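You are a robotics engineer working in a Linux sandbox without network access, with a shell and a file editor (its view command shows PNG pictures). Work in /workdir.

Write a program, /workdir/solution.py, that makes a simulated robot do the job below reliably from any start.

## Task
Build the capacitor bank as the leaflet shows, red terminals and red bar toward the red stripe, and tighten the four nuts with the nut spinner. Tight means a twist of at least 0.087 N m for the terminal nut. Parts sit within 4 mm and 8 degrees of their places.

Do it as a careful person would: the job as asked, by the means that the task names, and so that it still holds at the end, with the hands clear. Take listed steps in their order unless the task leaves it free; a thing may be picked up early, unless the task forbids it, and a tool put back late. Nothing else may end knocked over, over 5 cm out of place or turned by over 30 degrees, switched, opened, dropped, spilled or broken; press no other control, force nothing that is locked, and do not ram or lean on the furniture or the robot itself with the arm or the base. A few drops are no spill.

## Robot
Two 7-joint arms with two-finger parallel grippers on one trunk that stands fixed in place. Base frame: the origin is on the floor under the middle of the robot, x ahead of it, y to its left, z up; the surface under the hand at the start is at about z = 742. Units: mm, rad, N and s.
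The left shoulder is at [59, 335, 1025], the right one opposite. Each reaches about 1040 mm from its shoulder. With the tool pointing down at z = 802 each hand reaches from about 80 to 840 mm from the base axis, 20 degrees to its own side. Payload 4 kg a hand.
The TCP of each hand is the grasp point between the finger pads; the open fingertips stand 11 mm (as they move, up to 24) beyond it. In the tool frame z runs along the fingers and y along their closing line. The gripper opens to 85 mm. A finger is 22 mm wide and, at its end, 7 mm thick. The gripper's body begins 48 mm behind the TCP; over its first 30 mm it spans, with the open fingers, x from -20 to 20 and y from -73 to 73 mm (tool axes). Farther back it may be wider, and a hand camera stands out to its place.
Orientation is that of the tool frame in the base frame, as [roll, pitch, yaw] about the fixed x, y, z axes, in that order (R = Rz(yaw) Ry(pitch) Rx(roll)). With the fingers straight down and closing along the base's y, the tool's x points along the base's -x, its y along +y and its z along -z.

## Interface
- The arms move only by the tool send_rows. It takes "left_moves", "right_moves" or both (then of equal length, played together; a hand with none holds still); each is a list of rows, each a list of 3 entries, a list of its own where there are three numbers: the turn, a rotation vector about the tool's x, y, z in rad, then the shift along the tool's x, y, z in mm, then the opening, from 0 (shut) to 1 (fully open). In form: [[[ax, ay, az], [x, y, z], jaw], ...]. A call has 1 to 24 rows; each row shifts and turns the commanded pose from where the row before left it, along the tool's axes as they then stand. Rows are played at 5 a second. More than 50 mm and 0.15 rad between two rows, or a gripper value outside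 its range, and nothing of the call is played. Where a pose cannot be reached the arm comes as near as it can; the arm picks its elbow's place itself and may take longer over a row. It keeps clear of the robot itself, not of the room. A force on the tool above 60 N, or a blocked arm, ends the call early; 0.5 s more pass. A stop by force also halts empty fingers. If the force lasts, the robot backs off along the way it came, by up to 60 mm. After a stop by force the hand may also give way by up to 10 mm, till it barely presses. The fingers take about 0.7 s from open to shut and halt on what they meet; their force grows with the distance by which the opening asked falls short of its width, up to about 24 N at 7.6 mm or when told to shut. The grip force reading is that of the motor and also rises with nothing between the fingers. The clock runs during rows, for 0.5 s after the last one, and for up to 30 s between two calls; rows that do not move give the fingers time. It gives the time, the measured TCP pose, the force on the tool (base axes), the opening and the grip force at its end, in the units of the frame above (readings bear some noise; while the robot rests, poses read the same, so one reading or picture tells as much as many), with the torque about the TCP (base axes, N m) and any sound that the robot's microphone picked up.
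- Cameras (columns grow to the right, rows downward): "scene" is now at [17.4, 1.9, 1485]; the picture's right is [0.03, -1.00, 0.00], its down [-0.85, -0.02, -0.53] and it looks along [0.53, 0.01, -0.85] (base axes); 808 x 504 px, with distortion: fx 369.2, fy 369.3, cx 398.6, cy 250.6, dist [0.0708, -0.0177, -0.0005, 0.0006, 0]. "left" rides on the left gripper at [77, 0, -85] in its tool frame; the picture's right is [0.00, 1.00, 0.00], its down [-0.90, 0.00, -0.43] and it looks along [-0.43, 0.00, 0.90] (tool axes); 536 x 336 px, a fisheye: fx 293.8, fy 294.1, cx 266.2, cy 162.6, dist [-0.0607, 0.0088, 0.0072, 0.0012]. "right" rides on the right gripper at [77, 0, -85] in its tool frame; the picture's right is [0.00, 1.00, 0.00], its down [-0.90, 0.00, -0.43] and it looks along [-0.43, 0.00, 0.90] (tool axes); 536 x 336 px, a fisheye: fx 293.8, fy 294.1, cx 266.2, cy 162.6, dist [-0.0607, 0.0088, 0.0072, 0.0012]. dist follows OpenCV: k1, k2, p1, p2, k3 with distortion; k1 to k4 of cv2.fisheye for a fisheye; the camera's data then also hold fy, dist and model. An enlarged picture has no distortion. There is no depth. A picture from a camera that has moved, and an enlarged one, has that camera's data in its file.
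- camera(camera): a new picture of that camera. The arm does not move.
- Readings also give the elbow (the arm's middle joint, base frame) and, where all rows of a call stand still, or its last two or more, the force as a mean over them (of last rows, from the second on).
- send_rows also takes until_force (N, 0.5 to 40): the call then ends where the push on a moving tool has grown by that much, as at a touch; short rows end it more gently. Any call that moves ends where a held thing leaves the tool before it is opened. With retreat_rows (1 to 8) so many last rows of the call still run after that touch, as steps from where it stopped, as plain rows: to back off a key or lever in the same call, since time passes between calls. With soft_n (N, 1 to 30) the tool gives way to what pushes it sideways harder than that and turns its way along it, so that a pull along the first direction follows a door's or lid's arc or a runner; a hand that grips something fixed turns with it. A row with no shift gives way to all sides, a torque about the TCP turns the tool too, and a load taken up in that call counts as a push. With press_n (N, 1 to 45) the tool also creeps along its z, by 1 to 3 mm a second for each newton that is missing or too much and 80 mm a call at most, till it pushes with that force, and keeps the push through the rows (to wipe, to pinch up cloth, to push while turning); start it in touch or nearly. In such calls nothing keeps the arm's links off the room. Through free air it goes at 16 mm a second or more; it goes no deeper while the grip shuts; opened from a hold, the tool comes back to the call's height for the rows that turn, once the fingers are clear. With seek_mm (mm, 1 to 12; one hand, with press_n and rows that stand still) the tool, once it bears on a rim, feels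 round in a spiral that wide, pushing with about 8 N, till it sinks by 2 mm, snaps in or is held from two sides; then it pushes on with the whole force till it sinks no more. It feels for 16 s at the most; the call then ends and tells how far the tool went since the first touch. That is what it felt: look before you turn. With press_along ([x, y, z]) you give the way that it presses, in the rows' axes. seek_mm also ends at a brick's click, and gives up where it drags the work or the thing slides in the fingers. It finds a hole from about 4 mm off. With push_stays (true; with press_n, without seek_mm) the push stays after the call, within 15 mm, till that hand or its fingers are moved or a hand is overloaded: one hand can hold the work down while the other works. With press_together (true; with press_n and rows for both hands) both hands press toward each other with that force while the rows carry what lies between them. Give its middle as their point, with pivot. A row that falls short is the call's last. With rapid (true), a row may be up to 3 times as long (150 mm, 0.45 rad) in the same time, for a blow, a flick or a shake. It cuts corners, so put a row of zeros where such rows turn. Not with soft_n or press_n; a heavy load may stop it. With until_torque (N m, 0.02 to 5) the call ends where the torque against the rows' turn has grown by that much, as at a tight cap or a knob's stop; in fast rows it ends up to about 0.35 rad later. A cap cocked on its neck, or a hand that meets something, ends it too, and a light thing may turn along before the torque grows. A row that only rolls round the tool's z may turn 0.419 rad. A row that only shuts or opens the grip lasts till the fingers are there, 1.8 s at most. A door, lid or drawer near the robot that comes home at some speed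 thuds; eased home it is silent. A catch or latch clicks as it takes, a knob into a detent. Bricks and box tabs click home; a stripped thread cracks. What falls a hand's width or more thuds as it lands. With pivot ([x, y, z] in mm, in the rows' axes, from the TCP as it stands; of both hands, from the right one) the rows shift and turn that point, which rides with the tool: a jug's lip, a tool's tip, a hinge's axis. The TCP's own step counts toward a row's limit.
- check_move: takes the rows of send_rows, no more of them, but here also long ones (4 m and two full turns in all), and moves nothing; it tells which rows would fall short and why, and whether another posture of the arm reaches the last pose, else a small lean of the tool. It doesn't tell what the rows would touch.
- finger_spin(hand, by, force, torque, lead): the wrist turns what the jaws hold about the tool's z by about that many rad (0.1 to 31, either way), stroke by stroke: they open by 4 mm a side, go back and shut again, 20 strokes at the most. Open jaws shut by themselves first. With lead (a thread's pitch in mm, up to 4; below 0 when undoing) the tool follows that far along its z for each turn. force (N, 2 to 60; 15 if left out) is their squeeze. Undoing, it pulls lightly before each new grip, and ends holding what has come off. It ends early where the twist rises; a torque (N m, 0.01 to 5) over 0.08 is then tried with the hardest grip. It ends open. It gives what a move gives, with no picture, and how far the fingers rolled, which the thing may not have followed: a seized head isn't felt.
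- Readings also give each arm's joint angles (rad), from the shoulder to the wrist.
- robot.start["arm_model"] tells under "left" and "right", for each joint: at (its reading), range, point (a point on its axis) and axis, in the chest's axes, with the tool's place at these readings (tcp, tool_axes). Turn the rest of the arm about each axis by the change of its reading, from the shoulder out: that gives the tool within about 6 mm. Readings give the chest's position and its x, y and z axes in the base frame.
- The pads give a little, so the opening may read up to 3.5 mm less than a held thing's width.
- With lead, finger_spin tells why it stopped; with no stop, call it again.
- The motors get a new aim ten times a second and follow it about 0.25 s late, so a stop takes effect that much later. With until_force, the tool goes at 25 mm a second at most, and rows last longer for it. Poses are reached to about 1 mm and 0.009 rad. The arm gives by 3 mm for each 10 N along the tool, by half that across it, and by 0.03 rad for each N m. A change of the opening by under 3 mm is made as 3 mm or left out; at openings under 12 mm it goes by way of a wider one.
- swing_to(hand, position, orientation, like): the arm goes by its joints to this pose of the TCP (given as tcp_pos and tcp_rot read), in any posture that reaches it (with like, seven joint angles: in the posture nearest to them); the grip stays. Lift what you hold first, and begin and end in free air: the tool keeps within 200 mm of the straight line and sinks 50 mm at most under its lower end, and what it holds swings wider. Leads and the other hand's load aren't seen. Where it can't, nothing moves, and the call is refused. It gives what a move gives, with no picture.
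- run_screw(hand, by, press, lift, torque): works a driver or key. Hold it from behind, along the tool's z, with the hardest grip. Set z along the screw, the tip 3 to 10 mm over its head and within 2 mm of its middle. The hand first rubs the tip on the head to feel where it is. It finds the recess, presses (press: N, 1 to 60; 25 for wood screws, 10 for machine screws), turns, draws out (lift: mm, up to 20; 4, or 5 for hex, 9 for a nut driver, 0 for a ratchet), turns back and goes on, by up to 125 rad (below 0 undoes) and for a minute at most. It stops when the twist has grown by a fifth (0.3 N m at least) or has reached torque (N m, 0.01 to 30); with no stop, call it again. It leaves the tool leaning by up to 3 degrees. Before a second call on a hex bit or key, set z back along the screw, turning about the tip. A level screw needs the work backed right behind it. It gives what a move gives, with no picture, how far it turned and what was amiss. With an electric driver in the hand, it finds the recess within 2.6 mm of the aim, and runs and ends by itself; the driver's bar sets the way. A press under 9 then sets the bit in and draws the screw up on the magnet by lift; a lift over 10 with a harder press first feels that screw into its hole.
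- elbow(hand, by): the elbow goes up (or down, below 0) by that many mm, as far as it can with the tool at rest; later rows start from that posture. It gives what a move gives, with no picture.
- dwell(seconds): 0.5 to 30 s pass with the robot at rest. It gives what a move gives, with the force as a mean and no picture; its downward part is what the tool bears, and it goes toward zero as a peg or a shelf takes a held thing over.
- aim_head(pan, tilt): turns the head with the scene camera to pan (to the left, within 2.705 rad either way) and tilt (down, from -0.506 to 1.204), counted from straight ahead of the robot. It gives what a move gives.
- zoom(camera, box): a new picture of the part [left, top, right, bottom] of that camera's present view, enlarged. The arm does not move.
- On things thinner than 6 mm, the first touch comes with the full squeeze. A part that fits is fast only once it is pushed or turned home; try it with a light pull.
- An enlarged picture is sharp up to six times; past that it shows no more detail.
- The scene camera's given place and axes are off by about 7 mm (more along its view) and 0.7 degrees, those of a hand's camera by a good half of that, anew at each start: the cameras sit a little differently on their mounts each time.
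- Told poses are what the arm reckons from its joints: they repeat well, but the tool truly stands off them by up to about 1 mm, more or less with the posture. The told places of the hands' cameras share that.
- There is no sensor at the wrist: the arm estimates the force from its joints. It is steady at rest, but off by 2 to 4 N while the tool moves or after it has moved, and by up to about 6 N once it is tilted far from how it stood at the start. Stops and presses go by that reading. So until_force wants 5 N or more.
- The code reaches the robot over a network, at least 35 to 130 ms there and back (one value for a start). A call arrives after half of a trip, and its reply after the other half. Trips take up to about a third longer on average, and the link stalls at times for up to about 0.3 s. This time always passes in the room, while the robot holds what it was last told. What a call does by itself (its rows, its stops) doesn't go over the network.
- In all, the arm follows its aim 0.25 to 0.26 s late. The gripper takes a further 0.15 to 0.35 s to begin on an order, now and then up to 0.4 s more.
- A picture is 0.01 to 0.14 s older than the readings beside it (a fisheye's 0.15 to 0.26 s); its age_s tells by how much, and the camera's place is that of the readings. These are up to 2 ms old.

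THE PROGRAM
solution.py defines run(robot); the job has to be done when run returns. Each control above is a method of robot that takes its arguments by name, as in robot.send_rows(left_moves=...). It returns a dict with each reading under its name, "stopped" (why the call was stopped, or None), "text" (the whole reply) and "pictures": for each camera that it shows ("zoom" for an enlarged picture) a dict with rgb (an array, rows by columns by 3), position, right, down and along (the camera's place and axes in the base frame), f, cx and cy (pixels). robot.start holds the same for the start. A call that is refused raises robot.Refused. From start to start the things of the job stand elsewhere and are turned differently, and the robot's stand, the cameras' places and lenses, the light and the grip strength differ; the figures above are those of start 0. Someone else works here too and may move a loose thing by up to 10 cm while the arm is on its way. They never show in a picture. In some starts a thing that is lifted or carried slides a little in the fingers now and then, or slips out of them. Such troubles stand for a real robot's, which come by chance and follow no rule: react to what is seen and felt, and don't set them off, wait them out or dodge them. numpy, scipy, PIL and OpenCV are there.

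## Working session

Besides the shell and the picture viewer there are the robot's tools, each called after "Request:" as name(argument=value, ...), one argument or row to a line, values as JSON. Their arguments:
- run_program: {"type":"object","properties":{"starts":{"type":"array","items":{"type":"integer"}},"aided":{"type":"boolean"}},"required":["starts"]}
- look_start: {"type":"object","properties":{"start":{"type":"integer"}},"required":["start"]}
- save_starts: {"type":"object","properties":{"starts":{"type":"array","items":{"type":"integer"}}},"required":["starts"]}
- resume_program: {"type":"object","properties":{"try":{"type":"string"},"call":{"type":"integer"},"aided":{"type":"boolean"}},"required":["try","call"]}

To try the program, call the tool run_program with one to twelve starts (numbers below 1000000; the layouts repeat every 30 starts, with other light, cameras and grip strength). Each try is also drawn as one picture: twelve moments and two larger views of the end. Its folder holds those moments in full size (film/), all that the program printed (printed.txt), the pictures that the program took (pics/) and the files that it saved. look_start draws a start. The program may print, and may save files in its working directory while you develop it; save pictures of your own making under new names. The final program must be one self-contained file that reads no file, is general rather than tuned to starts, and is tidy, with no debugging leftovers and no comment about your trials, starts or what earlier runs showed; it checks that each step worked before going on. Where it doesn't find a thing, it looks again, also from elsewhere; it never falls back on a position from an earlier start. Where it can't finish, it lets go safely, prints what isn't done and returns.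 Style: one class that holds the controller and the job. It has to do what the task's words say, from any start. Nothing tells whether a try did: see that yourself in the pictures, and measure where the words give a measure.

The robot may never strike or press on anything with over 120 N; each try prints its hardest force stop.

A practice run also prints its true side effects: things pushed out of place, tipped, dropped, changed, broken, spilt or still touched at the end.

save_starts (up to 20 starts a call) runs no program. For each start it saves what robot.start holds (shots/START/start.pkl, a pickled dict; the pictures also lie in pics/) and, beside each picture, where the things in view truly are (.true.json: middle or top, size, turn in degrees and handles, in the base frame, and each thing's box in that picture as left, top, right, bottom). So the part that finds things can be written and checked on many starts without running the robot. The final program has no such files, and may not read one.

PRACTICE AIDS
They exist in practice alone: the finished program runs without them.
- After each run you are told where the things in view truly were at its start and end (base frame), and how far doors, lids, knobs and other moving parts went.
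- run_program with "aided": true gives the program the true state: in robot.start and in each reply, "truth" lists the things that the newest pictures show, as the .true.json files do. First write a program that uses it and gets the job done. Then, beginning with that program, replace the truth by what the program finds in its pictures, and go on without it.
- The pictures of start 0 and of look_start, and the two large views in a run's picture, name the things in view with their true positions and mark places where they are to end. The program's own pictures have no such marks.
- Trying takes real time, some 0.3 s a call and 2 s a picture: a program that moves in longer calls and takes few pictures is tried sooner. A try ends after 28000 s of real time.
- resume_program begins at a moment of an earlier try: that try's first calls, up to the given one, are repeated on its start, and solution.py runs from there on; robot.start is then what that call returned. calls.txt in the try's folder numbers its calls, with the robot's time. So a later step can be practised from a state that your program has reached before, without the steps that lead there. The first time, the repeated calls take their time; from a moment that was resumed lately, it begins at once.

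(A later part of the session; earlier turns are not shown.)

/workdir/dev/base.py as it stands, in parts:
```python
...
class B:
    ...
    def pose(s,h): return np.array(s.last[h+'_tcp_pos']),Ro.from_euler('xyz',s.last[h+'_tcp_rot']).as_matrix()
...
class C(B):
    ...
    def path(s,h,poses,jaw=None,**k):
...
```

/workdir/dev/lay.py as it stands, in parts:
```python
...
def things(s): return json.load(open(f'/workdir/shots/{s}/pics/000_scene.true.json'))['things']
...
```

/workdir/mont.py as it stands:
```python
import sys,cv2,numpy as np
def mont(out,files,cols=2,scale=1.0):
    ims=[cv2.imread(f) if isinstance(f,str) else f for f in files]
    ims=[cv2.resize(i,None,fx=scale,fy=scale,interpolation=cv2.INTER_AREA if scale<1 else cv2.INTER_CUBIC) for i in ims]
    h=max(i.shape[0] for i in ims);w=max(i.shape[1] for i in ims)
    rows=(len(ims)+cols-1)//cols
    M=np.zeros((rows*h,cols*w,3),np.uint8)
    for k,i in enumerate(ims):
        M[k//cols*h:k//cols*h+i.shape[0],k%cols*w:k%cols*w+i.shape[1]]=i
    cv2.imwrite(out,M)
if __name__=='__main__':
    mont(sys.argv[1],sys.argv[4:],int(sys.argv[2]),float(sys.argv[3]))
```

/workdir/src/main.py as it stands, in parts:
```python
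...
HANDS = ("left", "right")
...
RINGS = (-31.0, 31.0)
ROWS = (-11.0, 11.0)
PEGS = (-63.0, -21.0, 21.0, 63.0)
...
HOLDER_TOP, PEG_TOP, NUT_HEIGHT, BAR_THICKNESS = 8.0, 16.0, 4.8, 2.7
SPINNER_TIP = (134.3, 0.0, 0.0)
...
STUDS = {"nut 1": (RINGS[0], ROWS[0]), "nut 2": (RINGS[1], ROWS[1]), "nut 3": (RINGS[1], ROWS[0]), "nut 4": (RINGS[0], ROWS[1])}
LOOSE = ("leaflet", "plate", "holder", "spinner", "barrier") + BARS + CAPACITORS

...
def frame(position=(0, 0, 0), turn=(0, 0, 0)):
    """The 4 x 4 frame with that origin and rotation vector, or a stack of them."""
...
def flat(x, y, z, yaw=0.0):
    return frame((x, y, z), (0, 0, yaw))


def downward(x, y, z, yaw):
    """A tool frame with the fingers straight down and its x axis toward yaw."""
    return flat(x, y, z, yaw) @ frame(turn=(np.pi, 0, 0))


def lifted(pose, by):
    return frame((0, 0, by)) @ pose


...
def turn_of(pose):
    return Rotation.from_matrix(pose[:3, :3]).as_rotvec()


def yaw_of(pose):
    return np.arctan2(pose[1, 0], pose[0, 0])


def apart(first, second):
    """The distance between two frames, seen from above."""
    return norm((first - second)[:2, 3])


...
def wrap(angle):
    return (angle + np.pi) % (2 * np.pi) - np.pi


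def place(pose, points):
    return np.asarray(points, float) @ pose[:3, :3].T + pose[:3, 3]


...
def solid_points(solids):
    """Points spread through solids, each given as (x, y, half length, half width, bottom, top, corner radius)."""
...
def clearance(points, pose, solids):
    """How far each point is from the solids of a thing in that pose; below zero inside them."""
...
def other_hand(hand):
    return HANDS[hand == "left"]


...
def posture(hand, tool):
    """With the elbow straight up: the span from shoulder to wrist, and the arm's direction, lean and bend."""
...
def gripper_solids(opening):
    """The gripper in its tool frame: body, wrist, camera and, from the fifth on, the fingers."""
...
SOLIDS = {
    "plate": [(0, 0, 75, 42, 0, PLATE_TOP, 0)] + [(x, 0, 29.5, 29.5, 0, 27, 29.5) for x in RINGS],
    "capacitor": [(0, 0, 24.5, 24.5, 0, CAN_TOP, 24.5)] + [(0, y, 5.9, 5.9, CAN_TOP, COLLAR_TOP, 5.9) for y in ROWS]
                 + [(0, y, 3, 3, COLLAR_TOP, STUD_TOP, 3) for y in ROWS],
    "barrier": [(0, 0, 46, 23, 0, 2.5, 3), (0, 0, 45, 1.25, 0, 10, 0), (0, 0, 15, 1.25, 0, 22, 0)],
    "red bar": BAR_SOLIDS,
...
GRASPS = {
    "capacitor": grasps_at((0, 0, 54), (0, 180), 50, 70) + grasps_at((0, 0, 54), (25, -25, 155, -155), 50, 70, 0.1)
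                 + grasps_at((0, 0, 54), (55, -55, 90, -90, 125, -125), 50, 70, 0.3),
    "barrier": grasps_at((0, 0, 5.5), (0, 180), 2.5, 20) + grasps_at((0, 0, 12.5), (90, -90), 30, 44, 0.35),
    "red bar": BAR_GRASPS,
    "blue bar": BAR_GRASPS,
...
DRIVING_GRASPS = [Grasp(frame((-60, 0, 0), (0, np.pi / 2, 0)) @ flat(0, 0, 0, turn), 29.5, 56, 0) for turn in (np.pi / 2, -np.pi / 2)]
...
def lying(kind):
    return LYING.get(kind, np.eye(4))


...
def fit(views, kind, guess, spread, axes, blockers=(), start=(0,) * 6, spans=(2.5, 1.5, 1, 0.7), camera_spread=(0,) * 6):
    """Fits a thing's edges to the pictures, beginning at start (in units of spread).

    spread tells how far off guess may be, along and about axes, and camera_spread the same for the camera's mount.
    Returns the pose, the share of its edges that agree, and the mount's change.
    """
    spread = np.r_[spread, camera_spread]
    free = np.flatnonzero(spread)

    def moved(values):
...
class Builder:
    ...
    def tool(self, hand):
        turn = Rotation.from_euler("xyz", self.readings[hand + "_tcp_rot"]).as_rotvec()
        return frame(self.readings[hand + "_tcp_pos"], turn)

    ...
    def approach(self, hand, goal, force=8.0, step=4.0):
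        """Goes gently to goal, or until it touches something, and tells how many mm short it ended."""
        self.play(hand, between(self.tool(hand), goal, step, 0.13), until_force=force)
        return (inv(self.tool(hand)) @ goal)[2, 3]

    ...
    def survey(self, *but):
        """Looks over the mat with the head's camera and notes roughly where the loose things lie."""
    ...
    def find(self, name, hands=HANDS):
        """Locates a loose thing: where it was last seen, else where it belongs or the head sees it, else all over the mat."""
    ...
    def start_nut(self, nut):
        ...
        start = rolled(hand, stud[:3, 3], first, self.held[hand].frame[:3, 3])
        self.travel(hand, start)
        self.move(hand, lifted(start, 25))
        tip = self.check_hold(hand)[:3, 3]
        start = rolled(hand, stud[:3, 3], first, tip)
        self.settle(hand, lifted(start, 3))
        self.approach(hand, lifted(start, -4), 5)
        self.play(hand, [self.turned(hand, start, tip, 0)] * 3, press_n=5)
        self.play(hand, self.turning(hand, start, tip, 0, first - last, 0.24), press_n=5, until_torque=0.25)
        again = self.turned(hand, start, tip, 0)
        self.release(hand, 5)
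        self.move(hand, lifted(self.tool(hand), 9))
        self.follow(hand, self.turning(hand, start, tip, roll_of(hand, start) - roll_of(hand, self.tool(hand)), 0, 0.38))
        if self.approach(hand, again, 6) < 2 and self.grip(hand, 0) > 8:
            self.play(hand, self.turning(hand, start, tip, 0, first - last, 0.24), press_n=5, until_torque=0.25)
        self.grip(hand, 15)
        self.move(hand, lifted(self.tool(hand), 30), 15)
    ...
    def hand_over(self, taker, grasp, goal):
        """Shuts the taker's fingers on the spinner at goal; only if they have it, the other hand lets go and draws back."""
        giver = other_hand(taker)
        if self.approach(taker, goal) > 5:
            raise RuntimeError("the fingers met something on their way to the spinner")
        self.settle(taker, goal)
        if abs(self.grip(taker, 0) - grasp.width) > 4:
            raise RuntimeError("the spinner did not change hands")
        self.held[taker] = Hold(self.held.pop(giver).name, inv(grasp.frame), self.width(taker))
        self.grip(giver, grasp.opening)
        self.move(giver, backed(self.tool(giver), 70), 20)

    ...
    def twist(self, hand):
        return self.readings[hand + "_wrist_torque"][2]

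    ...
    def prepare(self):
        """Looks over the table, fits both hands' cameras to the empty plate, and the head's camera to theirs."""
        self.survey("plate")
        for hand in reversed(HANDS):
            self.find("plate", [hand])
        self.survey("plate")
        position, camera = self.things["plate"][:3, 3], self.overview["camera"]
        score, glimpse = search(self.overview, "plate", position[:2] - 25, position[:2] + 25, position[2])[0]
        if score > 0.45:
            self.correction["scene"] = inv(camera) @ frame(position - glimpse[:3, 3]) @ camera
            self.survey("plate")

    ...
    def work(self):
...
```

```bash
cd /workdir && cat dev/lay.py dev/v1.py; cat dev/t.py | head -20; ls shots/0 shots/0/pics; python3 -c "
import json,glob
for f in glob.glob('shots/0/pics/*scene.true.json'):
    print(open(f).read()[:2500])"
```

```text
import json,numpy as np
SH={'L':np.array([59,335.]),'R':np.array([59,-335.])}
short={'capacitor clamp plate':'plate','brown stud capacitor':'cap','cream insulating barrier':'barr','red bus bar':'red','blue bus bar':'blue','wooden peg holder':'hold','nut spinner':'spin','capacitor bank leaflet':'leaf'}
def things(s): return json.load(open(f'/workdir/shots/{s}/pics/000_scene.true.json'))['things']
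if __name__=='__main__':
  for s in range(15):
    o=[]
    for t in things(s):
        if t['name'] in short:
            c=np.array(t['centre'][:2]);o.append(f"{short[t['name']]}({c[0]:.0f},{c[1]:.0f},{t['yaw']:.0f})L{np.linalg.norm(c-SH['L']):.0f}R{np.linalg.norm(c-SH['R']):.0f}")
    print(s,' '.join(o))
# re-run saved poor fits with the new locate
import sys,pickle,glob,time,os,numpy as np,cv2
sys.path[:0]=['/workdir','/workdir/dev']
sys.path.insert(0,"/workdir/src")
from main import *
from mont import mont
def prep(v):
    v=dict(v);v['rgb']=v['rgb'].astype(np.float32);v['maps']=colour_maps(v['rgb']);v['smooth']=cv2.GaussianBlur(v['rgb'],(0,0),.8);v.setdefault('gripper',[]);return v
def P6(T): return '(%.1f %.1f %.1f | %.1f %.1f %.1f)'%(*T[:3,3],*np.degrees(Rotation.from_matrix(T[:3,:3]).as_euler('xyz')))
def show(v): return np.clip(v['rgb'][...,::-1]*100,0,255).astype(np.uint8)
def overlay(v,kind,pose,blockers=(),sc=2,n=300,text=''):
    P,px,nn,c=find_edges(v,kind,pose,0.7,blockers)
    im=cv2.resize(show(v),None,fx=sc,fy=sc,interpolation=cv2.INTER_CUBIC);u=project(v,place(pose,P));m=abs(((u-px)*nn).sum(1))
    if len(u):
        cc=(u.min(0)+u.max(0))/2*sc;h=(u.max(0)-u.min(0)).max()*sc/2+30
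        im=cv2.resize(cv2.getRectSubPix(im,(int(2*h),int(2*h)),tuple(map(float,cc))),(n,n),interpolation=cv2.INTER_AREA)
        for a,q,mm in zip(u,c,m): cv2.circle(im,tuple(int(x) for x in np.round(((a+.5)*sc-.5-cc)*n/int(2*h)+n/2-.5)),1,(0,255,0) if q>.3 and mm<max(.45,1.7*norm(nn[0])) else (255,0,255),-1)
    else: im=cv2.resize(im,(n,n))
    cv2.putText(im,text,(3,14),0,.45,(255,255,255),1);return im
def load(f):
    a=list(pickle.load(open(f,'rb')));a[0]=[prep(v) for v in a[0]];return a
if __name__=='__main__':
    import collections
    c=collections.Counter(os.path.basename(f).split('_')[1][:-4] for f in glob.glob('/workdir/runs/018*/f*.pkl'));print(c)
import sys,pickle,glob,numpy as np,cv2,time
sys.path[:0]=['/workdir','/workdir/src']
from mont import mont
from main import *
np.set_printoptions(precision=2,suppress=True,linewidth=200)
def logs(pat='00[78]*'):
    return {f.split('/')[-2]:pickle.load(open(f,'rb')) for f in sorted(glob.glob(f'/workdir/runs/{pat}/log.pkl'))}
KN={'capacitor clamp plate':'plate','brown stud capacitor':'capacitor','cream insulating barrier':'barrier','red bus bar':'red bar','blue bus bar':'blue bar','wooden peg holder':'holder','nut spinner':'spinner','capacitor bank leaflet':'leaflet','terminal nut':'nut'}
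def blank():
    b=Builder.__new__(Builder);b.gain={};b.correction={};return b
def bal(v):
    v=dict(v)
    if v['rgb'].dtype==np.uint8: v['rgb']=blank().balanced('x',v['rgb'])
    return v
def truepose(t):
    k=KN[t['name']];T=flat(*t['centre'][:2],t['foot_top_z'][0],np.radians(t['yaw']))
    if k=='leaflet': T=T@flat(0,-96,0)
    if k=='spinner': T=T@flat(-19.5,0,14.5)
    return T
def show(v): return np.clip(v['rgb'][...,::-1]*100,0,255).astype(np.uint8)
shots/0:
pics
start.pkl

shots/0/pics:
000_left.json
000_left.png
000_left.true.json
000_right.json
000_right.png
000_right.true.json
000_scene.json
000_scene.png
000_scene.true.json
{"time_s": 0.0, "things": [{"name": "capacitor clamp plate", "centre": [458.0, 44.0, 756.0], "size": [150.0, 84.0, 29.0], "yaw": -27.0, "tilt": 0, "foot_top_z": [742.0, 771.0], "box": [354, 228, 416, 291]}, {"name": "brown stud capacitor", "centre": [624.0, 276.0, 790.0], "size": [50.0, 50.0, 96.0], "yaw": 128.0, "tilt": 0, "foot_top_z": [742.0, 838.0], "box": [280, 171, 308, 209]}, {"name": "brown stud capacitor", "centre": [430.0, -85.0, 790.0], "size": [50.0, 50.0, 96.0], "yaw": 20.0, "tilt": 0, "foot_top_z": [742.0, 838.0], "box": [430, 242, 456, 279]}, {"name": "cream insulating barrier", "centre": [557.0, -91.0, 753.0], "size": [92.0, 46.0, 22.0], "yaw": -140.0, "tilt": 0, "foot_top_z": [742.0, 764.0], "box": [423, 209, 461, 241]}, {"name": "red bus bar", "centre": [663.0, 118.0, 755.0], "size": [82.0, 14.0, 27.0], "yaw": 105.0, "tilt": 0, "foot_top_z": [742.0, 769.0], "box": [345, 181, 377, 195]}, {"name": "blue bus bar", "centre": [368.0, 235.0, 755.0], "size": [82.0, 14.0, 27.0], "yaw": -158.0, "tilt": 0, "foot_top_z": [742.0, 769.0], "box": [291, 274, 305, 308]}, {"name": "nut spinner", "centre": [492.0, -218.0, 757.0], "size":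 [229.0, 34.0, 30.0], "yaw": 10.0, "tilt": 0, "foot_top_z": [742.0, 772.0], "handles": [[425.0, -230.0, 756.0]], "box": [481, 206, 520, 290]}, {"name": "yellow test lead", "centre": [445.0, -373.0, 744.0], "corners": [[427.0, -269.0, 743.0], [422.0, -496.0, 748.0], [468.0, -496.0, 748.0], [462.0, -269.0, 743.0]], "top_z": 748.0, "box": [518, 254, 629, 279]}, {"name": "wooden peg holder", "centre": [579.0, 70.0, 752.0], "size": [160.0, 36.0, 20.0], "yaw": -90.0, "tilt": 0, "foot_top_z": [742.0, 762.0], "box": [344, 209, 409, 222]}, {"name": "green test lead", "centre": [335.0, -373.0, 744.0], "corners": [[317.0, -269.0, 743.0], [312.0, -496.0, 748.0], [358.0, -496.0, 748.0], [352.0, -269.0, 743.0]], "top_z": 748.0, "box": [525, 297, 646, 326]}, {"name": "capacitor bank leaflet", "centre": [806.0, 117.0, 874.0], "size": [420.0, 193.0, 265.0], "yaw": -86.0, "tilt": 0, "foot_top_z": [742.0, 1007.0], "box": [262, 42, 448, 179]}, {"name": "tested charger", "centre": [682.0, -400.0, 786.0], "size": [150.0, 255.0, 89.0], "yaw": -90.0, "tilt": 0, "foot_top_z": [742.0, 831.0], "box": [526, 127, 621, 227]}]}
```

```bash
cd /workdir && cat > dev/mock.py <<'EOF'
# kinematic mock of the world: exercises the job's logic, with slips and falls, without pictures
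import sys,traceback,collections
sys.path[:0]=['/workdir/src','/workdir/dev']
import main,lay
from main import *
KN={'capacitor clamp plate':'plate','brown stud capacitor':'capacitor','cream insulating barrier':'barrier','red bus bar':'red bar','blue bus bar':'blue bar','wooden peg holder':'holder','nut spinner':'spinner','capacitor bank leaflet':'leaflet'}
class Refused(Exception): pass
class O:
    def __init__(s,kind,pose): s.kind=kind;s.pose=pose;s.fallen=False;s.on=False;s.gap=None
    k=property(lambda s:'fallen '*s.fallen+s.kind)
class R:
    Refused=Refused
    def __init__(s,layout,seed,slip,shake=0):
        s.rng=np.random.default_rng(seed);s.slip=slip;s.o=[];s.log=collections.Counter();s.t=0
        for t in lay.things(layout):
            if t['name'] in KN:
                k=KN[t['name']];T=flat(*t['centre'][:2],742,np.radians(t['yaw']))
                if k=='leaflet': T=T@flat(0,-96,0)
                elif k=='spinner': T=T@flat(-19.5,0,0)
                elif shake and k!='holder' and k!='plate': T=T@flat(0,0,0,s.rng.uniform(-3.14,3.14))
                elif shake and k=='plate': T=T@flat(0,0,0,s.rng.uniform(-3.14,3.14))
                s.o.append(O(k,T@lying(k)))
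        s.plate=s.one('plate').pose;s.home=s.one('spinner').pose.copy()
        s.o+=[O('nut',s.one('holder').pose@flat(x,0,PEG_TOP,s.rng.uniform(0,6))) for x in PEGS]
        s.T={'left':downward(478,259,1083,np.pi),'right':downward(440,-135,1050,np.pi)};s.w={h:85. for h in HANDS};s.has={};s.n=0;s.tw=0;s.start=s.rd()
        L=dict(cx=266,cy=162,f=293,dist=[0],rgb=np.zeros((336,536,3)));s.start['pictures']=dict(left=L,right=L,scene=L)
    def one(s,k): return next(o for o in s.o if o.kind==k)
    def rd(s,stop=None):
        s.n+=1;r={'stopped':stop}
        if s.n>12000: raise SystemError('endless')
        for h in HANDS:
            r[h+'_tcp_pos']=s.T[h][:3,3]+s.rng.normal(size=3)*.05;r[h+'_tcp_rot']=Rotation.from_matrix(s.T[h][:3,:3]).as_euler('xyz');r[h+'_width']=s.w[h];r[h+'_wrist_torque']=[0,0,s.tw+s.rng.normal()*.07]
        return r
    def seats(s,o):
        P=s.plate
        return {'capacitor':[P@flat(x,0,5) for x in RINGS],'barrier':[P@flat(0,0,85)],'red bar':[P@flat(0,-11,90.3)],'blue bar':[P@flat(0,11,90.3)],'nut':[P@flat(*xy,100) for xy in STUDS.values()]}.get(o.kind,[])
    def seat(s,o): return next((S for S in s.seats(o) if apart(S,o.pose)<2.5 and not o.fallen),None)
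    def nut_under(s,o):
        tip=place(o.pose,SPINNER_TIP);return next((n for n in s.o if n.kind=='nut' and n.on and norm(n.pose[:2,3]-tip[:2])<3 and tip[2]<842),None)
    def depth(s,o):
        if o.kind=='spinner' and s.nut_under(o): return 835.2-place(o.pose,SPINNER_TIP)[2]
        S=s.seat(o)
        return S[2,3]-o.pose[2,3] if S is not None else 742-place(o.pose,solid_points(SOLIDS[o.k]))[:,2].min()+(0 if o.kind!='spinner' else -3)
    def land(s,o,dropped):
        S=s.seat(o)
        if S is not None and (o.pose[2,3]-S[2,3]<4 or s.rng.random()<.5 and o.kind!='nut'):
            o.pose=flat(*S[:3,3],yaw_of(o.pose));o.on=True;o.gap=6 if o.gap is None else o.gap;return
        if o.fallen and not dropped: o.fallen=False
        elif dropped and o.kind!='spinner': o.fallen=s.rng.random()<.4
        p=o.pose[:2,3].copy();yaw=yaw_of(o.pose)+(s.rng.normal()*.5 if dropped else 0);sc=10 if dropped else 0
        for i in range(400):
            q=p+s.rng.normal(size=2)*(sc+i*.5);T=flat(*q,742,yaw)@lying(o.kind)
            if min(clearance(place(T,solid_points(SOLIDS[o.k])),x.pose,SOLIDS[x.k]).min() for x in s.o if x is not o and all(x is not y[0] for y in s.has.values()))>1: break
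        if i and not dropped: s.log['put on something: '+o.kind]+=1
        o.pose=T
    def jaws(s,h,want):
        if h in s.has:
            if want>s.w[h]:
                o,rel=s.has.pop(h)
                if rel is not None and not any(x[0] is o for x in s.has.values()): s.land(o,False)
                s.w[h]=want
            return
        if want<s.w[h]-3 and want<1:
            for o in s.o:
                if o.on:
                    if o.kind=='nut' and norm((o.pose-s.T[h])[:2,3])<4 and s.T[h][2,3]<875: s.has[h]=o,None;s.w[h]=10.1;return
                    if o.kind=='capacitor' and apart(o.pose,s.T[h])<4 and s.T[h][2,3]<850: s.has[h]=o,None;s.w[h]=50;return
                    continue
                for g in GRASPS.get(o.k,[])+(DRIVING_GRASPS if o.kind=='spinner' else []):
                    d=inv(o.pose@g.frame)@s.T[h]
                    if norm(d[:3,3])<4 and (norm(turn_of(d))<.15 or o.kind=='spinner' and abs(norm(turn_of(d))-np.pi)<.15): s.has[h]=o,inv(s.T[h])@o.pose;s.w[h]=g.width;return
        s.w[h]=want
    def put(s,h,T):
        old=s.T[h];s.T[h]=T;spin=wrap(yaw_of(old)-yaw_of(T))
        if h in s.has:
            o,rel=s.has[h]
            if rel is not None: o.pose=T@rel
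            elif o.kind=='capacitor': s.turn_cap(o,-spin)
            n=o.kind=='spinner' and s.nut_under(o)
            if n and place(o.pose,SPINNER_TIP)[2]<838 and spin>0:
                n.gap-=spin/2/np.pi;s.tw=max(0,-n.gap*2*np.pi*.25);n.pose[2,3]=835+max(n.gap,0)
                if s.tw>.1: s.turn_cap(min((c for c in s.o if c.kind=='capacitor'),key=lambda c:apart(c.pose,n.pose)),-.004)
            elif not n or spin<-.1: s.tw=0
    def turn_cap(s,c,a):
        D=c.pose@flat(0,0,0,a)@inv(c.pose)
        for o in s.o:
            if o.on and o.kind=='nut' and apart(o.pose,c.pose)<15: o.pose=D@o.pose
        c.pose=D@c.pose
    def check(s,h):
        T=s.T[h];who=' '.join(f.name for f in traceback.extract_stack() if f.filename.endswith('main.py') and f.name not in('work','attempt','call','play','follow','move'))
        if posture(h,T)[0]>734 or posture(h,T)[0]<240: s.log[f'span {who}']+=1
        P=place(T,solid_points(gripper_solids(s.w[h])))
        if P[:,2].min()<742: s.log['table '+who]+=1
        mine=s.has.get(h,[None])[0]
        for o in s.o:
            if o is not mine and norm(o.pose[:2,3]-T[:2,3])<330 and clearance(P,o.pose,SOLIDS[o.k]).min()<-1: s.log[f'hit {o.k}: {who}']+=1
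        g=other_hand(h)
        if clearance(P,s.T[g],gripper_solids(s.w[g])).min()<3: s.log['other hand '+who]+=1
    def slips(s,h):
        if h in s.has and s.has[h][1] is not None and len(s.has)==1 and s.rng.random()<s.slip*(.15 if s.has[h][0].kind=='spinner' else 1):
            o,_=s.has.pop(h);s.land(o,True);s.w[h]=0;s.log['slip']+=1;return f'stopped in row 1 ({h} hand): the held thing left the tool'
    def send_rows(s,left_moves=None,right_moves=None,**opt):
        h,rows=('left',left_moves) if left_moves else('right',right_moves);assert 1<=len(rows)<=24
        stop=None;s.t+=.6+.2*len(rows)*(2 if opt else 1);C=s.T[h].copy()
        for i,(a,t,j) in enumerate(rows):
            assert norm(t)<=50 and 0<=j<=1 and(norm(a)<=.15 or norm(a[:2])<.02 and norm(t)<2 and norm(a)<.419),(a,t)
            s.jaws(h,j*85);C=C@frame(t,a);s.put(h,C)
            o,rel=s.has.get(h,(None,None))
            if rel is not None and len(s.has)==1:
                d=s.depth(o)
                if 'press_n' in opt and abs(d)<20 or 'until_force' in opt and d>0:
                    C=lifted(C,d);s.put(h,C)
                    if 'until_force' in opt: stop='touch';break
            if 'until_torque' in opt and s.tw>.15: stop='torque';break
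            if i%3==0 or i==len(rows)-1: s.check(h)
            if not opt and norm(t)>2 and i==len(rows)//2:
                stop=s.slips(h)
                if stop: break
        return s.rd(stop)
    def swing_to(s,hand,position,orientation,like):
        assert np.isfinite(like).all()
        s.t+=3;s.put(hand,frame(position,Rotation.from_euler('xyz',orientation).as_rotvec()));s.check(hand);return s.rd(s.slips(hand))
    def dwell(s,seconds): s.t+=seconds+.2;return s.rd()
    def aim_head(s,**a): s.t+=1;return s.rd()
CAM=frame((17,2,1485),Rotation.from_matrix(np.array([[0,-1,0],[-.85,0,-.53],[.53,0,-.85]]).T).as_rotvec())
class B(Builder):
    def zoom(s,camera,box):
        s.robot.log['pictures']+=1
        return dict(camera=CAM,f=369,centre=(400,250),maps={'mat':np.ones((504,808),np.float32)})
def search(view,kind,low,high,height,count=1,cell=2.):
    f=[(.9,frame((*r.rng.normal(size=2)*1.5,0))@o.pose) for o in r.o if o.k==kind and (o.pose[:2,3]>low).all() and (o.pose[:2,3]<high).all() and abs(o.pose[2,3]-lying(kind)[2,3]-height)<(7 if kind!='nut' else 3)]
    return (f+[(.1,flat(*low,height))]*count)[:count]
def locate(views,kind,guess,spread,wide,axes,blockers=()):
    cands=[o.pose for o in r.o if o.k==kind] if kind!='stud' else [c.pose@flat(0,y,96) for c in r.o if c.kind=='capacitor' and c.on for y in ROWS]
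    sym={'nut':6,'stud':360,'barrier':2,'holder':2}.get(kind,1)
    for P in cands:
        if norm((P-guess)[:3,3])<max(6,3*max(wide[:3])):
            if kind=='spinner': return (P if abs(guess[2,2])<.9 or wide[3] else flat(*P[:3,3],yaw_of(P))@frame(turn=(0,.038,0))),.95
            P=min((P@flat(0,0,0,2*np.pi*i/sym) for i in range(sym)),key=lambda Q:norm(turn_of(inv(guess)@Q)))
            if norm(turn_of(inv(guess)@P))<.6: return P.copy(),.95
    return guess,.3
main.search=search;main.locate=locate;main.fit=lambda v,k,g,*a,**kw:(g,.9,np.eye(4))
if __name__=='__main__':
    slip=float(sys.argv[1]);shake=int(sys.argv[2])
    for seed in map(int,sys.argv[3:]):
        r=R(seed%15,seed,slip,shake);b=B(r);print('---',seed)
        try: b.work()
        except Exception: traceback.print_exc()
        print('calls',r.n,'t',round(r.t),'on',sum(o.on for o in r.o),'gaps',[round(o.gap,2) for o in r.o if o.kind=='nut' and o.gap is not None],'spinner %.0f'%apart(r.one('spinner').pose,r.home),'caps',[round(np.degrees(yaw_of(inv(r.plate)@o.pose))) for o in r.o if o.kind=='capacitor'],dict(r.log))
EOF
cd dev && time python3 mock.py 0 0 0 1 2
```

```text
--- 0
The bank is built and its four nuts are tight.
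calls 677 t 1477 on 9 gaps [np.float64(-0.13), np.float64(-0.14), np.float64(-0.13), np.float64(-0.15)] spinner 0 caps [-2, -2] {'pictures': 123, 'hit spinner: tighten take_spinner hand_over approach': 1, 'hit spinner: tighten take_spinner hand_over settle': 1, 'hit spinner: lay_spinner_back give_spinner_back hand_over grip': 2}
--- 1
The bank is built and its four nuts are tight.
calls 678 t 1490 on 9 gaps [np.float64(-0.16), np.float64(-0.15), np.float64(-0.15), np.float64(-0.12)] spinner 0 caps [-2, -2] {'pictures': 123, 'hit spinner: tighten take_spinner hand_over approach': 1, 'hit spinner: tighten take_spinner hand_over settle': 1, 'hit spinner: lay_spinner_back give_spinner_back hand_over grip': 2}
--- 2
The bank is built and its four nuts are tight.
calls 678 t 1489 on 9 gaps [np.float64(-0.13), np.float64(-0.12), np.float64(-0.13), np.float64(-0.16)] spinner 0 caps [-2, -2] {'pictures': 123, 'hit spinner: tighten take_spinner hand_over approach': 1, 'hit spinner: tighten take_spinner hand_over settle': 1, 'hit spinner: lay_spinner_back give_spinner_back hand_over grip': 2}/workdir/src/main.py:689: UserWarning: Gimbal lock detected. Setting third angle to zero since it is not possible to uniquely determine all angles.
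  self.readings = getattr(self.robot, control)(**arguments)

real	0m57.192s
user	0m54.409s
sys	0m0.263s
```

```bash
cd /workdir/dev && sed -i "s/if o is not mine and norm/if o is not mine and 'hand_over' not in who and norm/; s/^import main,lay/import main,lay,warnings;warnings.simplefilter('ignore')/; s/round(o.gap,2)/round(float(o.gap),2)/" mock.py && (timeout 550 python3 mock.py 0.03 0 3 4 5 6 7 8 9 10 > /tmp/m1.txt 2>&1 & timeout 550 python3 mock.py 0.03 1 11 12 13 14 15 16 17 18 > /tmp/m2.txt 2>&1; wait); cat /tmp/m1.txt /tmp/m2.txt | cut -c1-700
```

```text
Traceback (most recent call last):
  File "/workdir/dev/mock.py", line 147, in <module>
    try: b.work()
         ~~~~~~^^
  File "/workdir/src/main.py", line 1504, in work
    while steps and self.attempt(*steps[0][1:]):
                    ~~~~~~~~~~~~^^^^^^^^^^^^^^^
  File "/workdir/src/main.py", line 1491, in attempt
    step(*arguments)
    ~~~~^^^^^^^^^^^^
  File "/workdir/src/main.py", line 1206, in install
    hand, grasp, goal = self.fetch(name, ways_to(kind, self.seats(name)))
                        ~~~~~~~~~~^^^^^^^^^^^^^^^^^^^^^^^^^^^^^^^^^^^^^^^
  File "/workdir/src/main.py", line 1129, in fetch
    self.relocate(name, ways)
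    ~~~~~~~~~~~~~^^^^^^^^^^^^
  File "/workdir/src/main.py", line 1110, in relocate
    for pose in self.free_places(name):
                ~~~~~~~~~~~~~~~~^^^^^^
  File "/workdir/src/main.py", line 1021, in free_places
    self.survey(name, "holder")
    ~~~~~~~~~~~^^^^^^^^^^^^^^^^
  File "/workdir/src/main.py", line 866, in survey
    self.note(name, pose)
    ~~~~~~~~~^^^^^^^^^^^^
  File "/workdir/src/main.py", line 844, in note
    self.things[other] = pose @ inv(self.things[name]) @ self.things[other]
                                    ~~~~~~~~~~~^^^^^^
KeyError: 'plate'
Traceback (most recent call last):
  File "/workdir/dev/mock.py", line 147, in <module>
    try: b.work()
         ~~~~~~^^
  File "/workdir/src/main.py", line 1504, in work
    while steps and self.attempt(*steps[0][1:]):
                    ~~~~~~~~~~~~^^^^^^^^^^^^^^^
  File "/workdir/src/main.py", line 1491, in attempt
    step(*arguments)
    ~~~~^^^^^^^^^^^^
  File "/workdir/src/main.py", line 1206, in install
    hand, grasp, goal = self.fetch(name, ways_to(kind, self.seats(name)))
                        ~~~~~~~~~~^^^^^^^^^^^^^^^^^^^^^^^^^^^^^^^^^^^^^^^
  File "/workdir/src/main.py", line 1129, in fetch
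    self.relocate(name, ways)
    ~~~~~~~~~~~~~^^^^^^^^^^^^
  File "/workdir/src/main.py", line 1110, in relocate
    for pose in self.free_places(name):
                ~~~~~~~~~~~~~~~~^^^^^^
  File "/workdir/src/main.py", line 1021, in free_places
    self.survey(name, "holder")
    ~~~~~~~~~~~^^^^^^^^^^^^^^^^
  File "/workdir/src/main.py", line 866, in survey
    self.note(name, pose)
    ~~~~~~~~~^^^^^^^^^^^^
  File "/workdir/src/main.py", line 844, in note
    self.things[other] = pose @ inv(self.things[name]) @ self.things[other]
                                    ~~~~~~~~~~~^^^^^^
KeyError: 'plate'
Traceback (most recent call last):
  File "/workdir/dev/mock.py", line 147, in <module>
    try: b.work()
         ~~~~~~^^
  File "/workdir/src/main.py", line 1504, in work
    while steps and self.attempt(*steps[0][1:]):
                    ~~~~~~~~~~~~^^^^^^^^^^^^^^^
  File "/workdir/src/main.py", line 1491, in attempt
    step(*arguments)
    ~~~~^^^^^^^^^^^^
  File "/workdir/src/main.py", line 1206, in install
    hand, grasp, goal = self.fetch(name, ways_to(kind, self.seats(name)))
                        ~~~~~~~~~~^^^^^^^^^^^^^^^^^^^^^^^^^^^^^^^^^^^^^^^
  File "/workdir/src/main.py", line 1129, in fetch
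    self.relocate(name, ways)
    ~~~~~~~~~~~~~^^^^^^^^^^^^
  File "/workdir/src/main.py", line 1110, in relocate
    for pose in self.free_places(name):
                ~~~~~~~~~~~~~~~~^^^^^^
  File "/workdir/src/main.py", line 1021, in free_places
    self.survey(name, "holder")
    ~~~~~~~~~~~^^^^^^^^^^^^^^^^
  File "/workdir/src/main.py", line 866, in survey
    self.note(name, pose)
    ~~~~~~~~~^^^^^^^^^^^^
  File "/workdir/src/main.py", line 844, in note
    self.things[other] = pose @ inv(self.things[name]) @ self.things[other]
                                    ~~~~~~~~~~~^^^^^^
KeyError: 'plate'
Traceback (most recent call last):
  File "/workdir/dev/mock.py", line 147, in <module>
    try: b.work()
         ~~~~~~^^
  File "/workdir/src/main.py", line 1504, in work
    while steps and self.attempt(*steps[0][1:]):
                    ~~~~~~~~~~~~^^^^^^^^^^^^^^^
  File "/workdir/src/main.py", line 1491, in attempt
    step(*arguments)
    ~~~~^^^^^^^^^^^^
  File "/workdir/src/main.py", line 1240, in start_nut
    hand, _, goal = self.fetch(nut, self.nut_ways(nut))
                    ~~~~~~~~~~^^^^^^^^^^^^^^^^^^^^^^^^^
  File "/workdir/src/main.py", line 1129, in fetch
    self.relocate(name, ways)
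    ~~~~~~~~~~~~~^^^^^^^^^^^^
  File "/workdir/src/main.py", line 1110, in relocate
    for pose in self.free_places(name):
                ~~~~~~~~~~~~~~~~^^^^^^
  File "/workdir/src/main.py", line 1021, in free_places
    self.survey(name, "holder")
    ~~~~~~~~~~~^^^^^^^^^^^^^^^^
  File "/workdir/src/main.py", line 866, in survey
    self.note(name, pose)
    ~~~~~~~~~^^^^^^^^^^^^
  File "/workdir/src/main.py", line 844, in note
    self.things[other] = pose @ inv(self.things[name]) @ self.things[other]
                                    ~~~~~~~~~~~^^^^^^
KeyError: 'plate'
Traceback (most recent call last):
  File "/workdir/dev/mock.py", line 147, in <module>
    try: b.work()
         ~~~~~~^^
  File "/workdir/src/main.py", line 1504, in work
    while steps and self.attempt(*steps[0][1:]):
                    ~~~~~~~~~~~~^^^^^^^^^^^^^^^
  File "/workdir/src/main.py", line 1491, in attempt
    step(*arguments)
    ~~~~^^^^^^^^^^^^
  File "/workdir/src/main.py", line 1240, in start_nut
    hand, _, goal = self.fetch(nut, self.nut_ways(nut))
                    ~~~~~~~~~~^^^^^^^^^^^^^^^^^^^^^^^^^
  File "/workdir/src/main.py", line 1129, in fetch
    self.relocate(name, ways)
    ~~~~~~~~~~~~~^^^^^^^^^^^^
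  File "/workdir/src/main.py", line 1110, in relocate
    for pose in self.free_places(name):
                ~~~~~~~~~~~~~~~~^^^^^^
  File "/workdir/src/main.py", line 1021, in free_places
    self.survey(name, "holder")
    ~~~~~~~~~~~^^^^^^^^^^^^^^^^
  File "/workdir/src/main.py", line 866, in survey
    self.note(name, pose)
    ~~~~~~~~~^^^^^^^^^^^^
  File "/workdir/src/main.py", line 844, in note
    self.things[other] = pose @ inv(self.things[name]) @ self.things[other]
                                    ~~~~~~~~~~~^^^^^^
KeyError: 'plate'
Traceback (most recent call last):
  File "/workdir/dev/mock.py", line 147, in <module>
    try: b.work()
         ~~~~~~^^
  File "/workdir/src/main.py", line 1504, in work
    while steps and self.attempt(*steps[0][1:]):
                    ~~~~~~~~~~~~^^^^^^^^^^^^^^^
  File "/workdir/src/main.py", line 1491, in attempt
    step(*arguments)
    ~~~~^^^^^^^^^^^^
  File "/workdir/src/main.py", line 1240, in start_nut
    hand, _, goal = self.fetch(nut, self.nut_ways(nut))
                    ~~~~~~~~~~^^^^^^^^^^^^^^^^^^^^^^^^^
  File "/workdir/src/main.py", line 1129, in fetch
    self.relocate(name, ways)
    ~~~~~~~~~~~~~^^^^^^^^^^^^
  File "/workdir/src/main.py", line 1110, in relocate
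    for pose in self.free_places(name):
                ~~~~~~~~~~~~~~~~^^^^^^
  File "/workdir/src/main.py", line 1021, in free_places
    self.survey(name, "holder")
    ~~~~~~~~~~~^^^^^^^^^^^^^^^^
  File "/workdir/src/main.py", line 866, in survey
    self.note(name, pose)
    ~~~~~~~~~^^^^^^^^^^^^
  File "/workdir/src/main.py", line 844, in note
    self.things[other] = pose @ inv(self.things[name]) @ self.things[other]
                                    ~~~~~~~~~~~^^^^^^
KeyError: 'plate'
Traceback (most recent call last):
  File "/workdir/dev/mock.py", line 147, in <module>
    try: b.work()
         ~~~~~~^^
  File "/workdir/src/main.py", line 1504, in work
    while steps and self.attempt(*steps[0][1:]):
                    ~~~~~~~~~~~~^^^^^^^^^^^^^^^
  File "/workdir/src/main.py", line 1491, in attempt
    step(*arguments)
    ~~~~^^^^^^^^^^^^
  File "/workdir/src/main.py", line 1206, in install
    hand, grasp, goal = self.fetch(name, ways_to(kind, self.seats(name)))
                        ~~~~~~~~~~^^^^^^^^^^^^^^^^^^^^^^^^^^^^^^^^^^^^^^^
  File "/workdir/src/main.py", line 1124, in fetch
    self.find(name)
    ~~~~~~~~~^^^^^^
  File "/workdir/src/main.py", line 989, in find
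    self.survey(name)
    ~~~~~~~~~~~^^^^^^
  File "/workdir/src/main.py", line 866, in survey
    self.note(name, pose)
    ~~~~~~~~~^^^^^^^^^^^^
  File "/workdir/src/main.py", line 844, in note
    self.things[other] = pose @ inv(self.things[name]) @ self.things[other]
                                    ~~~~~~~~~~~^^^^^^
KeyError: 'plate'
--- 3
Trouble: the blue bar has slipped out of the left hand
calls 209 t 358 on 4 gaps [] spinner 0 caps [0, 0] {'pictures': 54, 'slip': 1}
--- 4
Trouble: the barrier has slipped out of the left hand
calls 133 t 234 on 2 gaps [] spinner 0 caps [0, 0] {'pictures': 33, 'slip': 1}
--- 5
Trouble: the capacitor 2 has slipped out of the left hand
Trouble: the capacitor 2 has slipped out of the left hand
calls 130 t 232 on 1 gaps [] spinner 0 caps [0, 59] {'pictures': 31, 'slip': 2}
--- 6
Trouble: the capacitor 2 has slipped out of the left hand
Trouble: the nut 2 has slipped out of the left hand
calls 279 t 480 on 6 gaps [6.0] spinner 0 caps [0, 0] {'pictures': 69, 'slip': 2}
--- 7
Trouble: the capacitor 2 has slipped out of the left hand
Trouble: the red bar has slipped out of the left hand
The bank is built and its four nuts are tight.
calls 732 t 1621 on 9 gaps [-0.15, -0.13, -0.14, -0.15] spinner 0 caps [-2, -2] {'pictures': 134, 'slip': 2}
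--- 8
Trouble: the capacitor 1 has slipped out of the left hand
Trouble: the red bar has slipped out of the left hand
Trouble: the nut 2 has slipped out of the left hand
calls 380 t 663 on 6 gaps [6.0] spinner 0 caps [0, 0] {'pictures': 93, 'slip': 3}
--- 9
Trouble: the nut 4 has slipped out of the left hand
Trouble: the nut 4 has slipped out of the left hand
calls 360 t 617 on 8 gaps [6.0, 6.0, 6.0] spinner 0 caps [0, 0] {'pictures': 85, 'slip': 2}
--- 10
Trouble: the capacitor 1 has slipped out of the left hand
Trouble: the capacitor 1 has slipped out of the left hand
calls 151 t 267 on 1 gaps [] spinner 0 caps [-24, 0] {'pictures': 38, 'slip': 2}
Traceback (most recent call last):
  File "/workdir/dev/mock.py", line 147, in <module>
    try: b.work()
         ~~~~~~^^
  File "/workdir/src/main.py", line 1504, in work
    while steps and self.attempt(*steps[0][1:]):
                    ~~~~~~~~~~~~^^^^^^^^^^^^^^^
  File "/workdir/src/main.py", line 1491, in attempt
    step(*arguments)
    ~~~~^^^^^^^^^^^^
  File "/workdir/src/main.py", line 1206, in install
    hand, grasp, goal = self.fetch(name, ways_to(kind, self.seats(name)))
                        ~~~~~~~~~~^^^^^^^^^^^^^^^^^^^^^^^^^^^^^^^^^^^^^^^
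  File "/workdir/src/main.py", line 1129, in fetch
    self.relocate(name, ways)
    ~~~~~~~~~~~~~^^^^^^^^^^^^
  File "/workdir/src/main.py", line 1110, in relocate
    for pose in self.free_places(name):
                ~~~~~~~~~~~~~~~~^^^^^^
  File "/workdir/src/main.py", line 1021, in free_places
    self.survey(name, "holder")
    ~~~~~~~~~~~^^^^^^^^^^^^^^^^
  File "/workdir/src/main.py", line 866, in survey
    self.note(name, pose)
    ~~~~~~~~~^^^^^^^^^^^^
  File "/workdir/src/main.py", line 844, in note
    self.things[other] = pose @ inv(self.things[name]) @ self.things[other]
                                    ~~~~~~~~~~~^^^^^^
KeyError: 'plate'
Traceback (most recent call last):
  File "/workdir/dev/mock.py", line 147, in <module>
    try: b.work()
         ~~~~~~^^
  File "/workdir/src/main.py", line 1504, in work
    while steps and self.attempt(*steps[0][1:]):
                    ~~~~~~~~~~~~^^^^^^^^^^^^^^^
  File "/workdir/src/main.py", line 1491, in attempt
    step(*arguments)
    ~~~~^^^^^^^^^^^^
  File "/workdir/src/main.py", line 1206, in install
    hand, grasp, goal = self.fetch(name, ways_to(kind, self.seats(name)))
                        ~~~~~~~~~~^^^^^^^^^^^^^^^^^^^^^^^^^^^^^^^^^^^^^^^
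  File "/workdir/src/main.py", line 1124, in fetch
    self.find(name)
    ~~~~~~~~~^^^^^^
  File "/workdir/src/main.py", line 989, in find
    self.survey(name)
    ~~~~~~~~~~~^^^^^^
  File "/workdir/src/main.py", line 866, in survey
    self.note(name, pose)
    ~~~~~~~~~^^^^^^^^^^^^
  File "/workdir/src/main.py", line 844, in note
    self.things[other] = pose @ inv(self.things[name]) @ self.things[other]
                                    ~~~~~~~~~~~^^^^^^
KeyError: 'plate'
Traceback (most recent call last):
  File "/workdir/dev/mock.py", line 147, in <module>
    try: b.work()
         ~~~~~~^^
  File "/workdir/src/main.py", line 1504, in work
    while steps and self.attempt(*steps[0][1:]):
                    ~~~~~~~~~~~~^^^^^^^^^^^^^^^
  File "/workdir/src/main.py", line 1491, in attempt
    step(*arguments)
    ~~~~^^^^^^^^^^^^
  File "/workdir/src/main.py", line 1206, in install
    hand, grasp, goal = self.fetch(name, ways_to(kind, self.seats(name)))
                        ~~~~~~~~~~^^^^^^^^^^^^^^^^^^^^^^^^^^^^^^^^^^^^^^^
  File "/workdir/src/main.py", line 1129, in fetch
    self.relocate(name, ways)
    ~~~~~~~~~~~~~^^^^^^^^^^^^
  File "/workdir/src/main.py", line 1110, in relocate
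    for pose in self.free_places(name):
                ~~~~~~~~~~~~~~~~^^^^^^
  File "/workdir/src/main.py", line 1021, in free_places
    self.survey(name, "holder")
    ~~~~~~~~~~~^^^^^^^^^^^^^^^^
  File "/workdir/src/main.py", line 866, in survey
    self.note(name, pose)
    ~~~~~~~~~^^^^^^^^^^^^
  File "/workdir/src/main.py", line 844, in note
    self.things[other] = pose @ inv(self.things[name]) @ self.things[other]
                                    ~~~~~~~~~~~^^^^^^
KeyError: 'plate'
Traceback (most recent call last):
  File "/workdir/dev/mock.py", line 147, in <module>
    try: b.work()
         ~~~~~~^^
  File "/workdir/src/main.py", line 1504, in work
    while steps and self.attempt(*steps[0][1:]):
                    ~~~~~~~~~~~~^^^^^^^^^^^^^^^
  File "/workdir/src/main.py", line 1491, in attempt
    step(*arguments)
    ~~~~^^^^^^^^^^^^
  File "/workdir/src/main.py", line 1206, in install
    hand, grasp, goal = self.fetch(name, ways_to(kind, self.seats(name)))
                        ~~~~~~~~~~^^^^^^^^^^^^^^^^^^^^^^^^^^^^^^^^^^^^^^^
  File "/workdir/src/main.py", line 1129, in fetch
    self.relocate(name, ways)
    ~~~~~~~~~~~~~^^^^^^^^^^^^
  File "/workdir/src/main.py", line 1110, in relocate
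    for pose in self.free_places(name):
                ~~~~~~~~~~~~~~~~^^^^^^
  File "/workdir/src/main.py", line 1021, in free_places
    self.survey(name, "holder")
    ~~~~~~~~~~~^^^^^^^^^^^^^^^^
  File "/workdir/src/main.py", line 866, in survey
    self.note(name, pose)
    ~~~~~~~~~^^^^^^^^^^^^
  File "/workdir/src/main.py", line 844, in note
    self.things[other] = pose @ inv(self.things[name]) @ self.things[other]
                                    ~~~~~~~~~~~^^^^^^
KeyError: 'plate'
Traceback (most recent call last):
  File "/workdir/dev/mock.py", line 147, in <module>
    try: b.work()
         ~~~~~~^^
  File "/workdir/src/main.py", line 1504, in work
    while steps and self.attempt(*steps[0][1:]):
                    ~~~~~~~~~~~~^^^^^^^^^^^^^^^
  File "/workdir/src/main.py", line 1491, in attempt
    step(*arguments)
    ~~~~^^^^^^^^^^^^
  File "/workdir/src/main.py", line 1240, in start_nut
    hand, _, goal = self.fetch(nut, self.nut_ways(nut))
                    ~~~~~~~~~~^^^^^^^^^^^^^^^^^^^^^^^^^
  File "/workdir/src/main.py", line 1129, in fetch
    self.relocate(name, ways)
    ~~~~~~~~~~~~~^^^^^^^^^^^^
  File "/workdir/src/main.py", line 1110, in relocate
    for pose in self.free_places(name):
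                ~~~~~~~~~~~~~~~~^^^^^^
  File "/workdir/src/main.py", line 1021, in free_places
    self.survey(name, "holder")
    ~~~~~~~~~~~^^^^^^^^^^^^^^^^
  File "/workdir/src/main.py", line 866, in survey
    self.note(name, pose)
    ~~~~~~~~~^^^^^^^^^^^^
  File "/workdir/src/main.py", line 844, in note
    self.things[other] = pose @ inv(self.things[name]) @ self.things[other]
                                    ~~~~~~~~~~~^^^^^^
KeyError: 'plate'
--- 11
Trouble: the red bar has slipped out of the right hand
Trouble: the blue bar has slipped out of the left hand
calls 214 t 380 on 4 gaps [] spinner 0 caps [0, 0] {'pictures': 51, 'slip': 2}
--- 12
Trouble: the capacitor 1 has slipped out of the left hand
Trouble: the capacitor 2 has slipped out of the left hand
calls 160 t 287 on 3 gaps [] spinner 0 caps [0, 0] {'pictures': 38, 'slip': 2}
--- 13
Trouble: the capacitor 1 has slipped out of the left hand
Trouble: the capacitor 1 has slipped out of the left hand
The bank is built and its four nuts are tight.
calls 722 t 1560 on 9 gaps [-0.16, -0.15, -0.16, -0.15] spinner 0 caps [-2, -3] {'pictures': 130, 'slip': 2}
--- 14
The bank is built and its four nuts are tight.
calls 683 t 1519 on 9 gaps [-0.13, -0.14, -0.14, -0.13] spinner 0 caps [-2, -2] {'pictures': 123}
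--- 15
Trouble: the capacitor 2 has slipped out of the left hand
calls 111 t 192 on 1 gaps [] spinner 0 caps [0, 55] {'pictures': 28, 'slip': 1}
--- 16
Trouble: the barrier has slipped out of the left hand
Trouble: the blue bar has slipped out of the left hand
The bank is built and its four nuts are tight.
calls 729 t 1584 on 9 gaps [-0.14, -0.14, -0.16, -0.12] spinner 0 caps [-2, -2] {'pictures': 136, 'slip': 2}
--- 17
Trouble: the blue bar has slipped out of the left hand
Trouble: the blue bar has slipped out of the left hand
calls 211 t 351 on 4 gaps [] spinner 0 caps [0, 0] {'pictures': 52, 'slip': 2}
--- 18
Trouble: the nut 4 has slipped out of the left hand
calls 334 t 568 on 8 gaps [6.0, 6.0, 6.0] spinner 0 caps [0, 0] {'pictures': 81, 'slip': 1}
```

```bash
cd /workdir && python3 - <<'EOF'
import re
s=open('src/main.py').read()
s=s.replace('LOOSE = ("leaflet", "plate", "holder",','LOOSE = ("leaflet", "holder",')
s=s.replace('''        self.survey("plate")
        for hand in reversed(HANDS):
            self.find("plate", [hand])
        self.survey("plate")
''','''        for hand in reversed(HANDS):
            self.find("plate", [hand])
        self.survey()
''').replace('''@ camera
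            self.survey("plate")''','''@ camera
            self.survey()''')
open('src/main.py','w').write(s)
s=open('dev/mock.py').read()
s=s.replace("except Exception: traceback.print_exc()","except Exception as e: print('EXC',repr(e),[(f.name,f.lineno) for f in traceback.extract_tb(e.__traceback__)][2:])")
s=s.replace("        try: b.work()","        main.print=lambda *a:None if 'slipped' in str(a) or 'is built' in str(a) else print(*a)\n        try: b.work()")
open('dev/mock.py','w').write(s)
EOF
cd dev; (timeout 560 python3 mock.py 0.03 0 3 4 5 6 8 9 10 > /tmp/m1.txt 2>&1 & timeout 560 python3 mock.py 0.03 1 11 12 15 17 18 19 20 > /tmp/m2.txt 2>&1; wait); cat /tmp/m1.txt /tmp/m2.txt | cut -c1-500
```

```text
--- 3
Trouble: neither hand can get at the spinner
Trouble: neither hand can get at the spinner
Trouble: neither hand can get at the spinner
Trouble: neither hand can get at the spinner
Trouble: neither hand can get at the spinner
Trouble: neither hand can get at the spinner
Trouble: neither hand can get at the spinner
Not done: tightening nut 1; tightening nut 2; tightening nut 3; tightening nut 4; laying the spinner back; straightening the capacitor 1; straightening the capacitor 2
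calls 451 t 797 on 9 gaps [6.0, 6.0, 6.0, 6.0] spinner 420 caps [3, 3] {'pictures': 109, 'slip': 1, 'span clear_hands': 1}
--- 4
Trouble: the fingers did not get hold of the capacitor 1
calls 748 t 1633 on 9 gaps [-0.13, -0.17, -0.15, -0.12] spinner 0 caps [-2, -3] {'pictures': 133, 'slip': 1, 'hit fallen capacitor: install fetch relocate pick grip': 2, 'hit fallen capacitor: clear_hands grip': 2, 'hit fallen capacitor: clear_hands': 1}
--- 5
Trouble: the capacitor 2 does not sit in its place
Trouble: neither hand can get at the capacitor 2
Trouble: neither hand can get at the capacitor 2
Trouble: neither hand can get at the capacitor 2
Trouble: neither hand can get at the capacitor 2
Trouble: neither hand can get at the capacitor 2
Trouble: neither hand can get at the capacitor 2
Not done: mounting the capacitor 2; mounting the barrier; mounting the red bar; mounting the blue bar; starting nut 1; starting nut 2; starting nut 3; starting nut 4; straightening the capacitor 1; straightening the capacitor 2; tightening nut 1; tightening nut 2; tightening nut 3; tightening nut 4; laying the spinner back; straightening the capacitor 1; straightening the capacitor 2
calls 232 t 430 on 1 gaps [] spinner 0 caps [0, -8] {'pictures': 64, 'slip': 1}
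--- 6
calls 894 t 1869 on 9 gaps [-0.12, -0.12, -0.13, -0.13] spinner 0 caps [-2, -2] {'pictures': 171, 'slip': 6}
--- 8
Trouble: neither hand can get at the spinner
Trouble: neither hand can get at the spinner
Trouble: neither hand can get at the spinner
Trouble: neither hand can get at the spinner
Trouble: neither hand can get at the spinner
Trouble: neither hand can get at the spinner
Trouble: neither hand can get at the spinner
Not done: tightening nut 3; tightening nut 4; laying the spinner back; straightening the capacitor 1; straightening the capacitor 2
calls 633 t 1318 on 9 gaps [-0.13, -0.13, 2.56, 6.0] spinner 287 caps [1, 1] {'pictures': 131, 'slip': 2}
--- 9
Trouble: neither hand can get at the spinner
Trouble: neither hand can get at the spinner
Trouble: neither hand can get at the spinner
Trouble: neither hand can get at the spinner
Trouble: neither hand can get at the spinner
Trouble: neither hand can get at the spinner
Trouble: neither hand can get at the spinner
Not done: tightening nut 3; tightening nut 4; laying the spinner back; straightening the capacitor 1; straightening the capacitor 2
calls 677 t 1381 on 9 gaps [-0.15, -0.16, 6.0, 6.0] spinner 215 caps [1, 0] {'pictures': 140, 'slip': 4, 'table start_nut fetch relocate put_down approach': 1, 'table start_nut fetch relocate put_down let_go release grip': 2, 'span clear_hands': 1, 'span clear_hands park travel': 1}
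--- 10
Trouble: neither hand can get at the spinner
Trouble: neither hand can get at the spinner
Trouble: neither hand can get at the spinner
Trouble: neither hand can get at the spinner
Trouble: neither hand can get at the spinner
Trouble: neither hand can get at the spinner
Trouble: neither hand can get at the spinner
Not done: tightening nut 3; tightening nut 4; laying the spinner back; straightening the capacitor 1; straightening the capacitor 2
calls 577 t 1181 on 9 gaps [-0.15, -0.13, 6.0, 6.0] spinner 161 caps [1, 1] {'pictures': 121, 'slip': 1}
```

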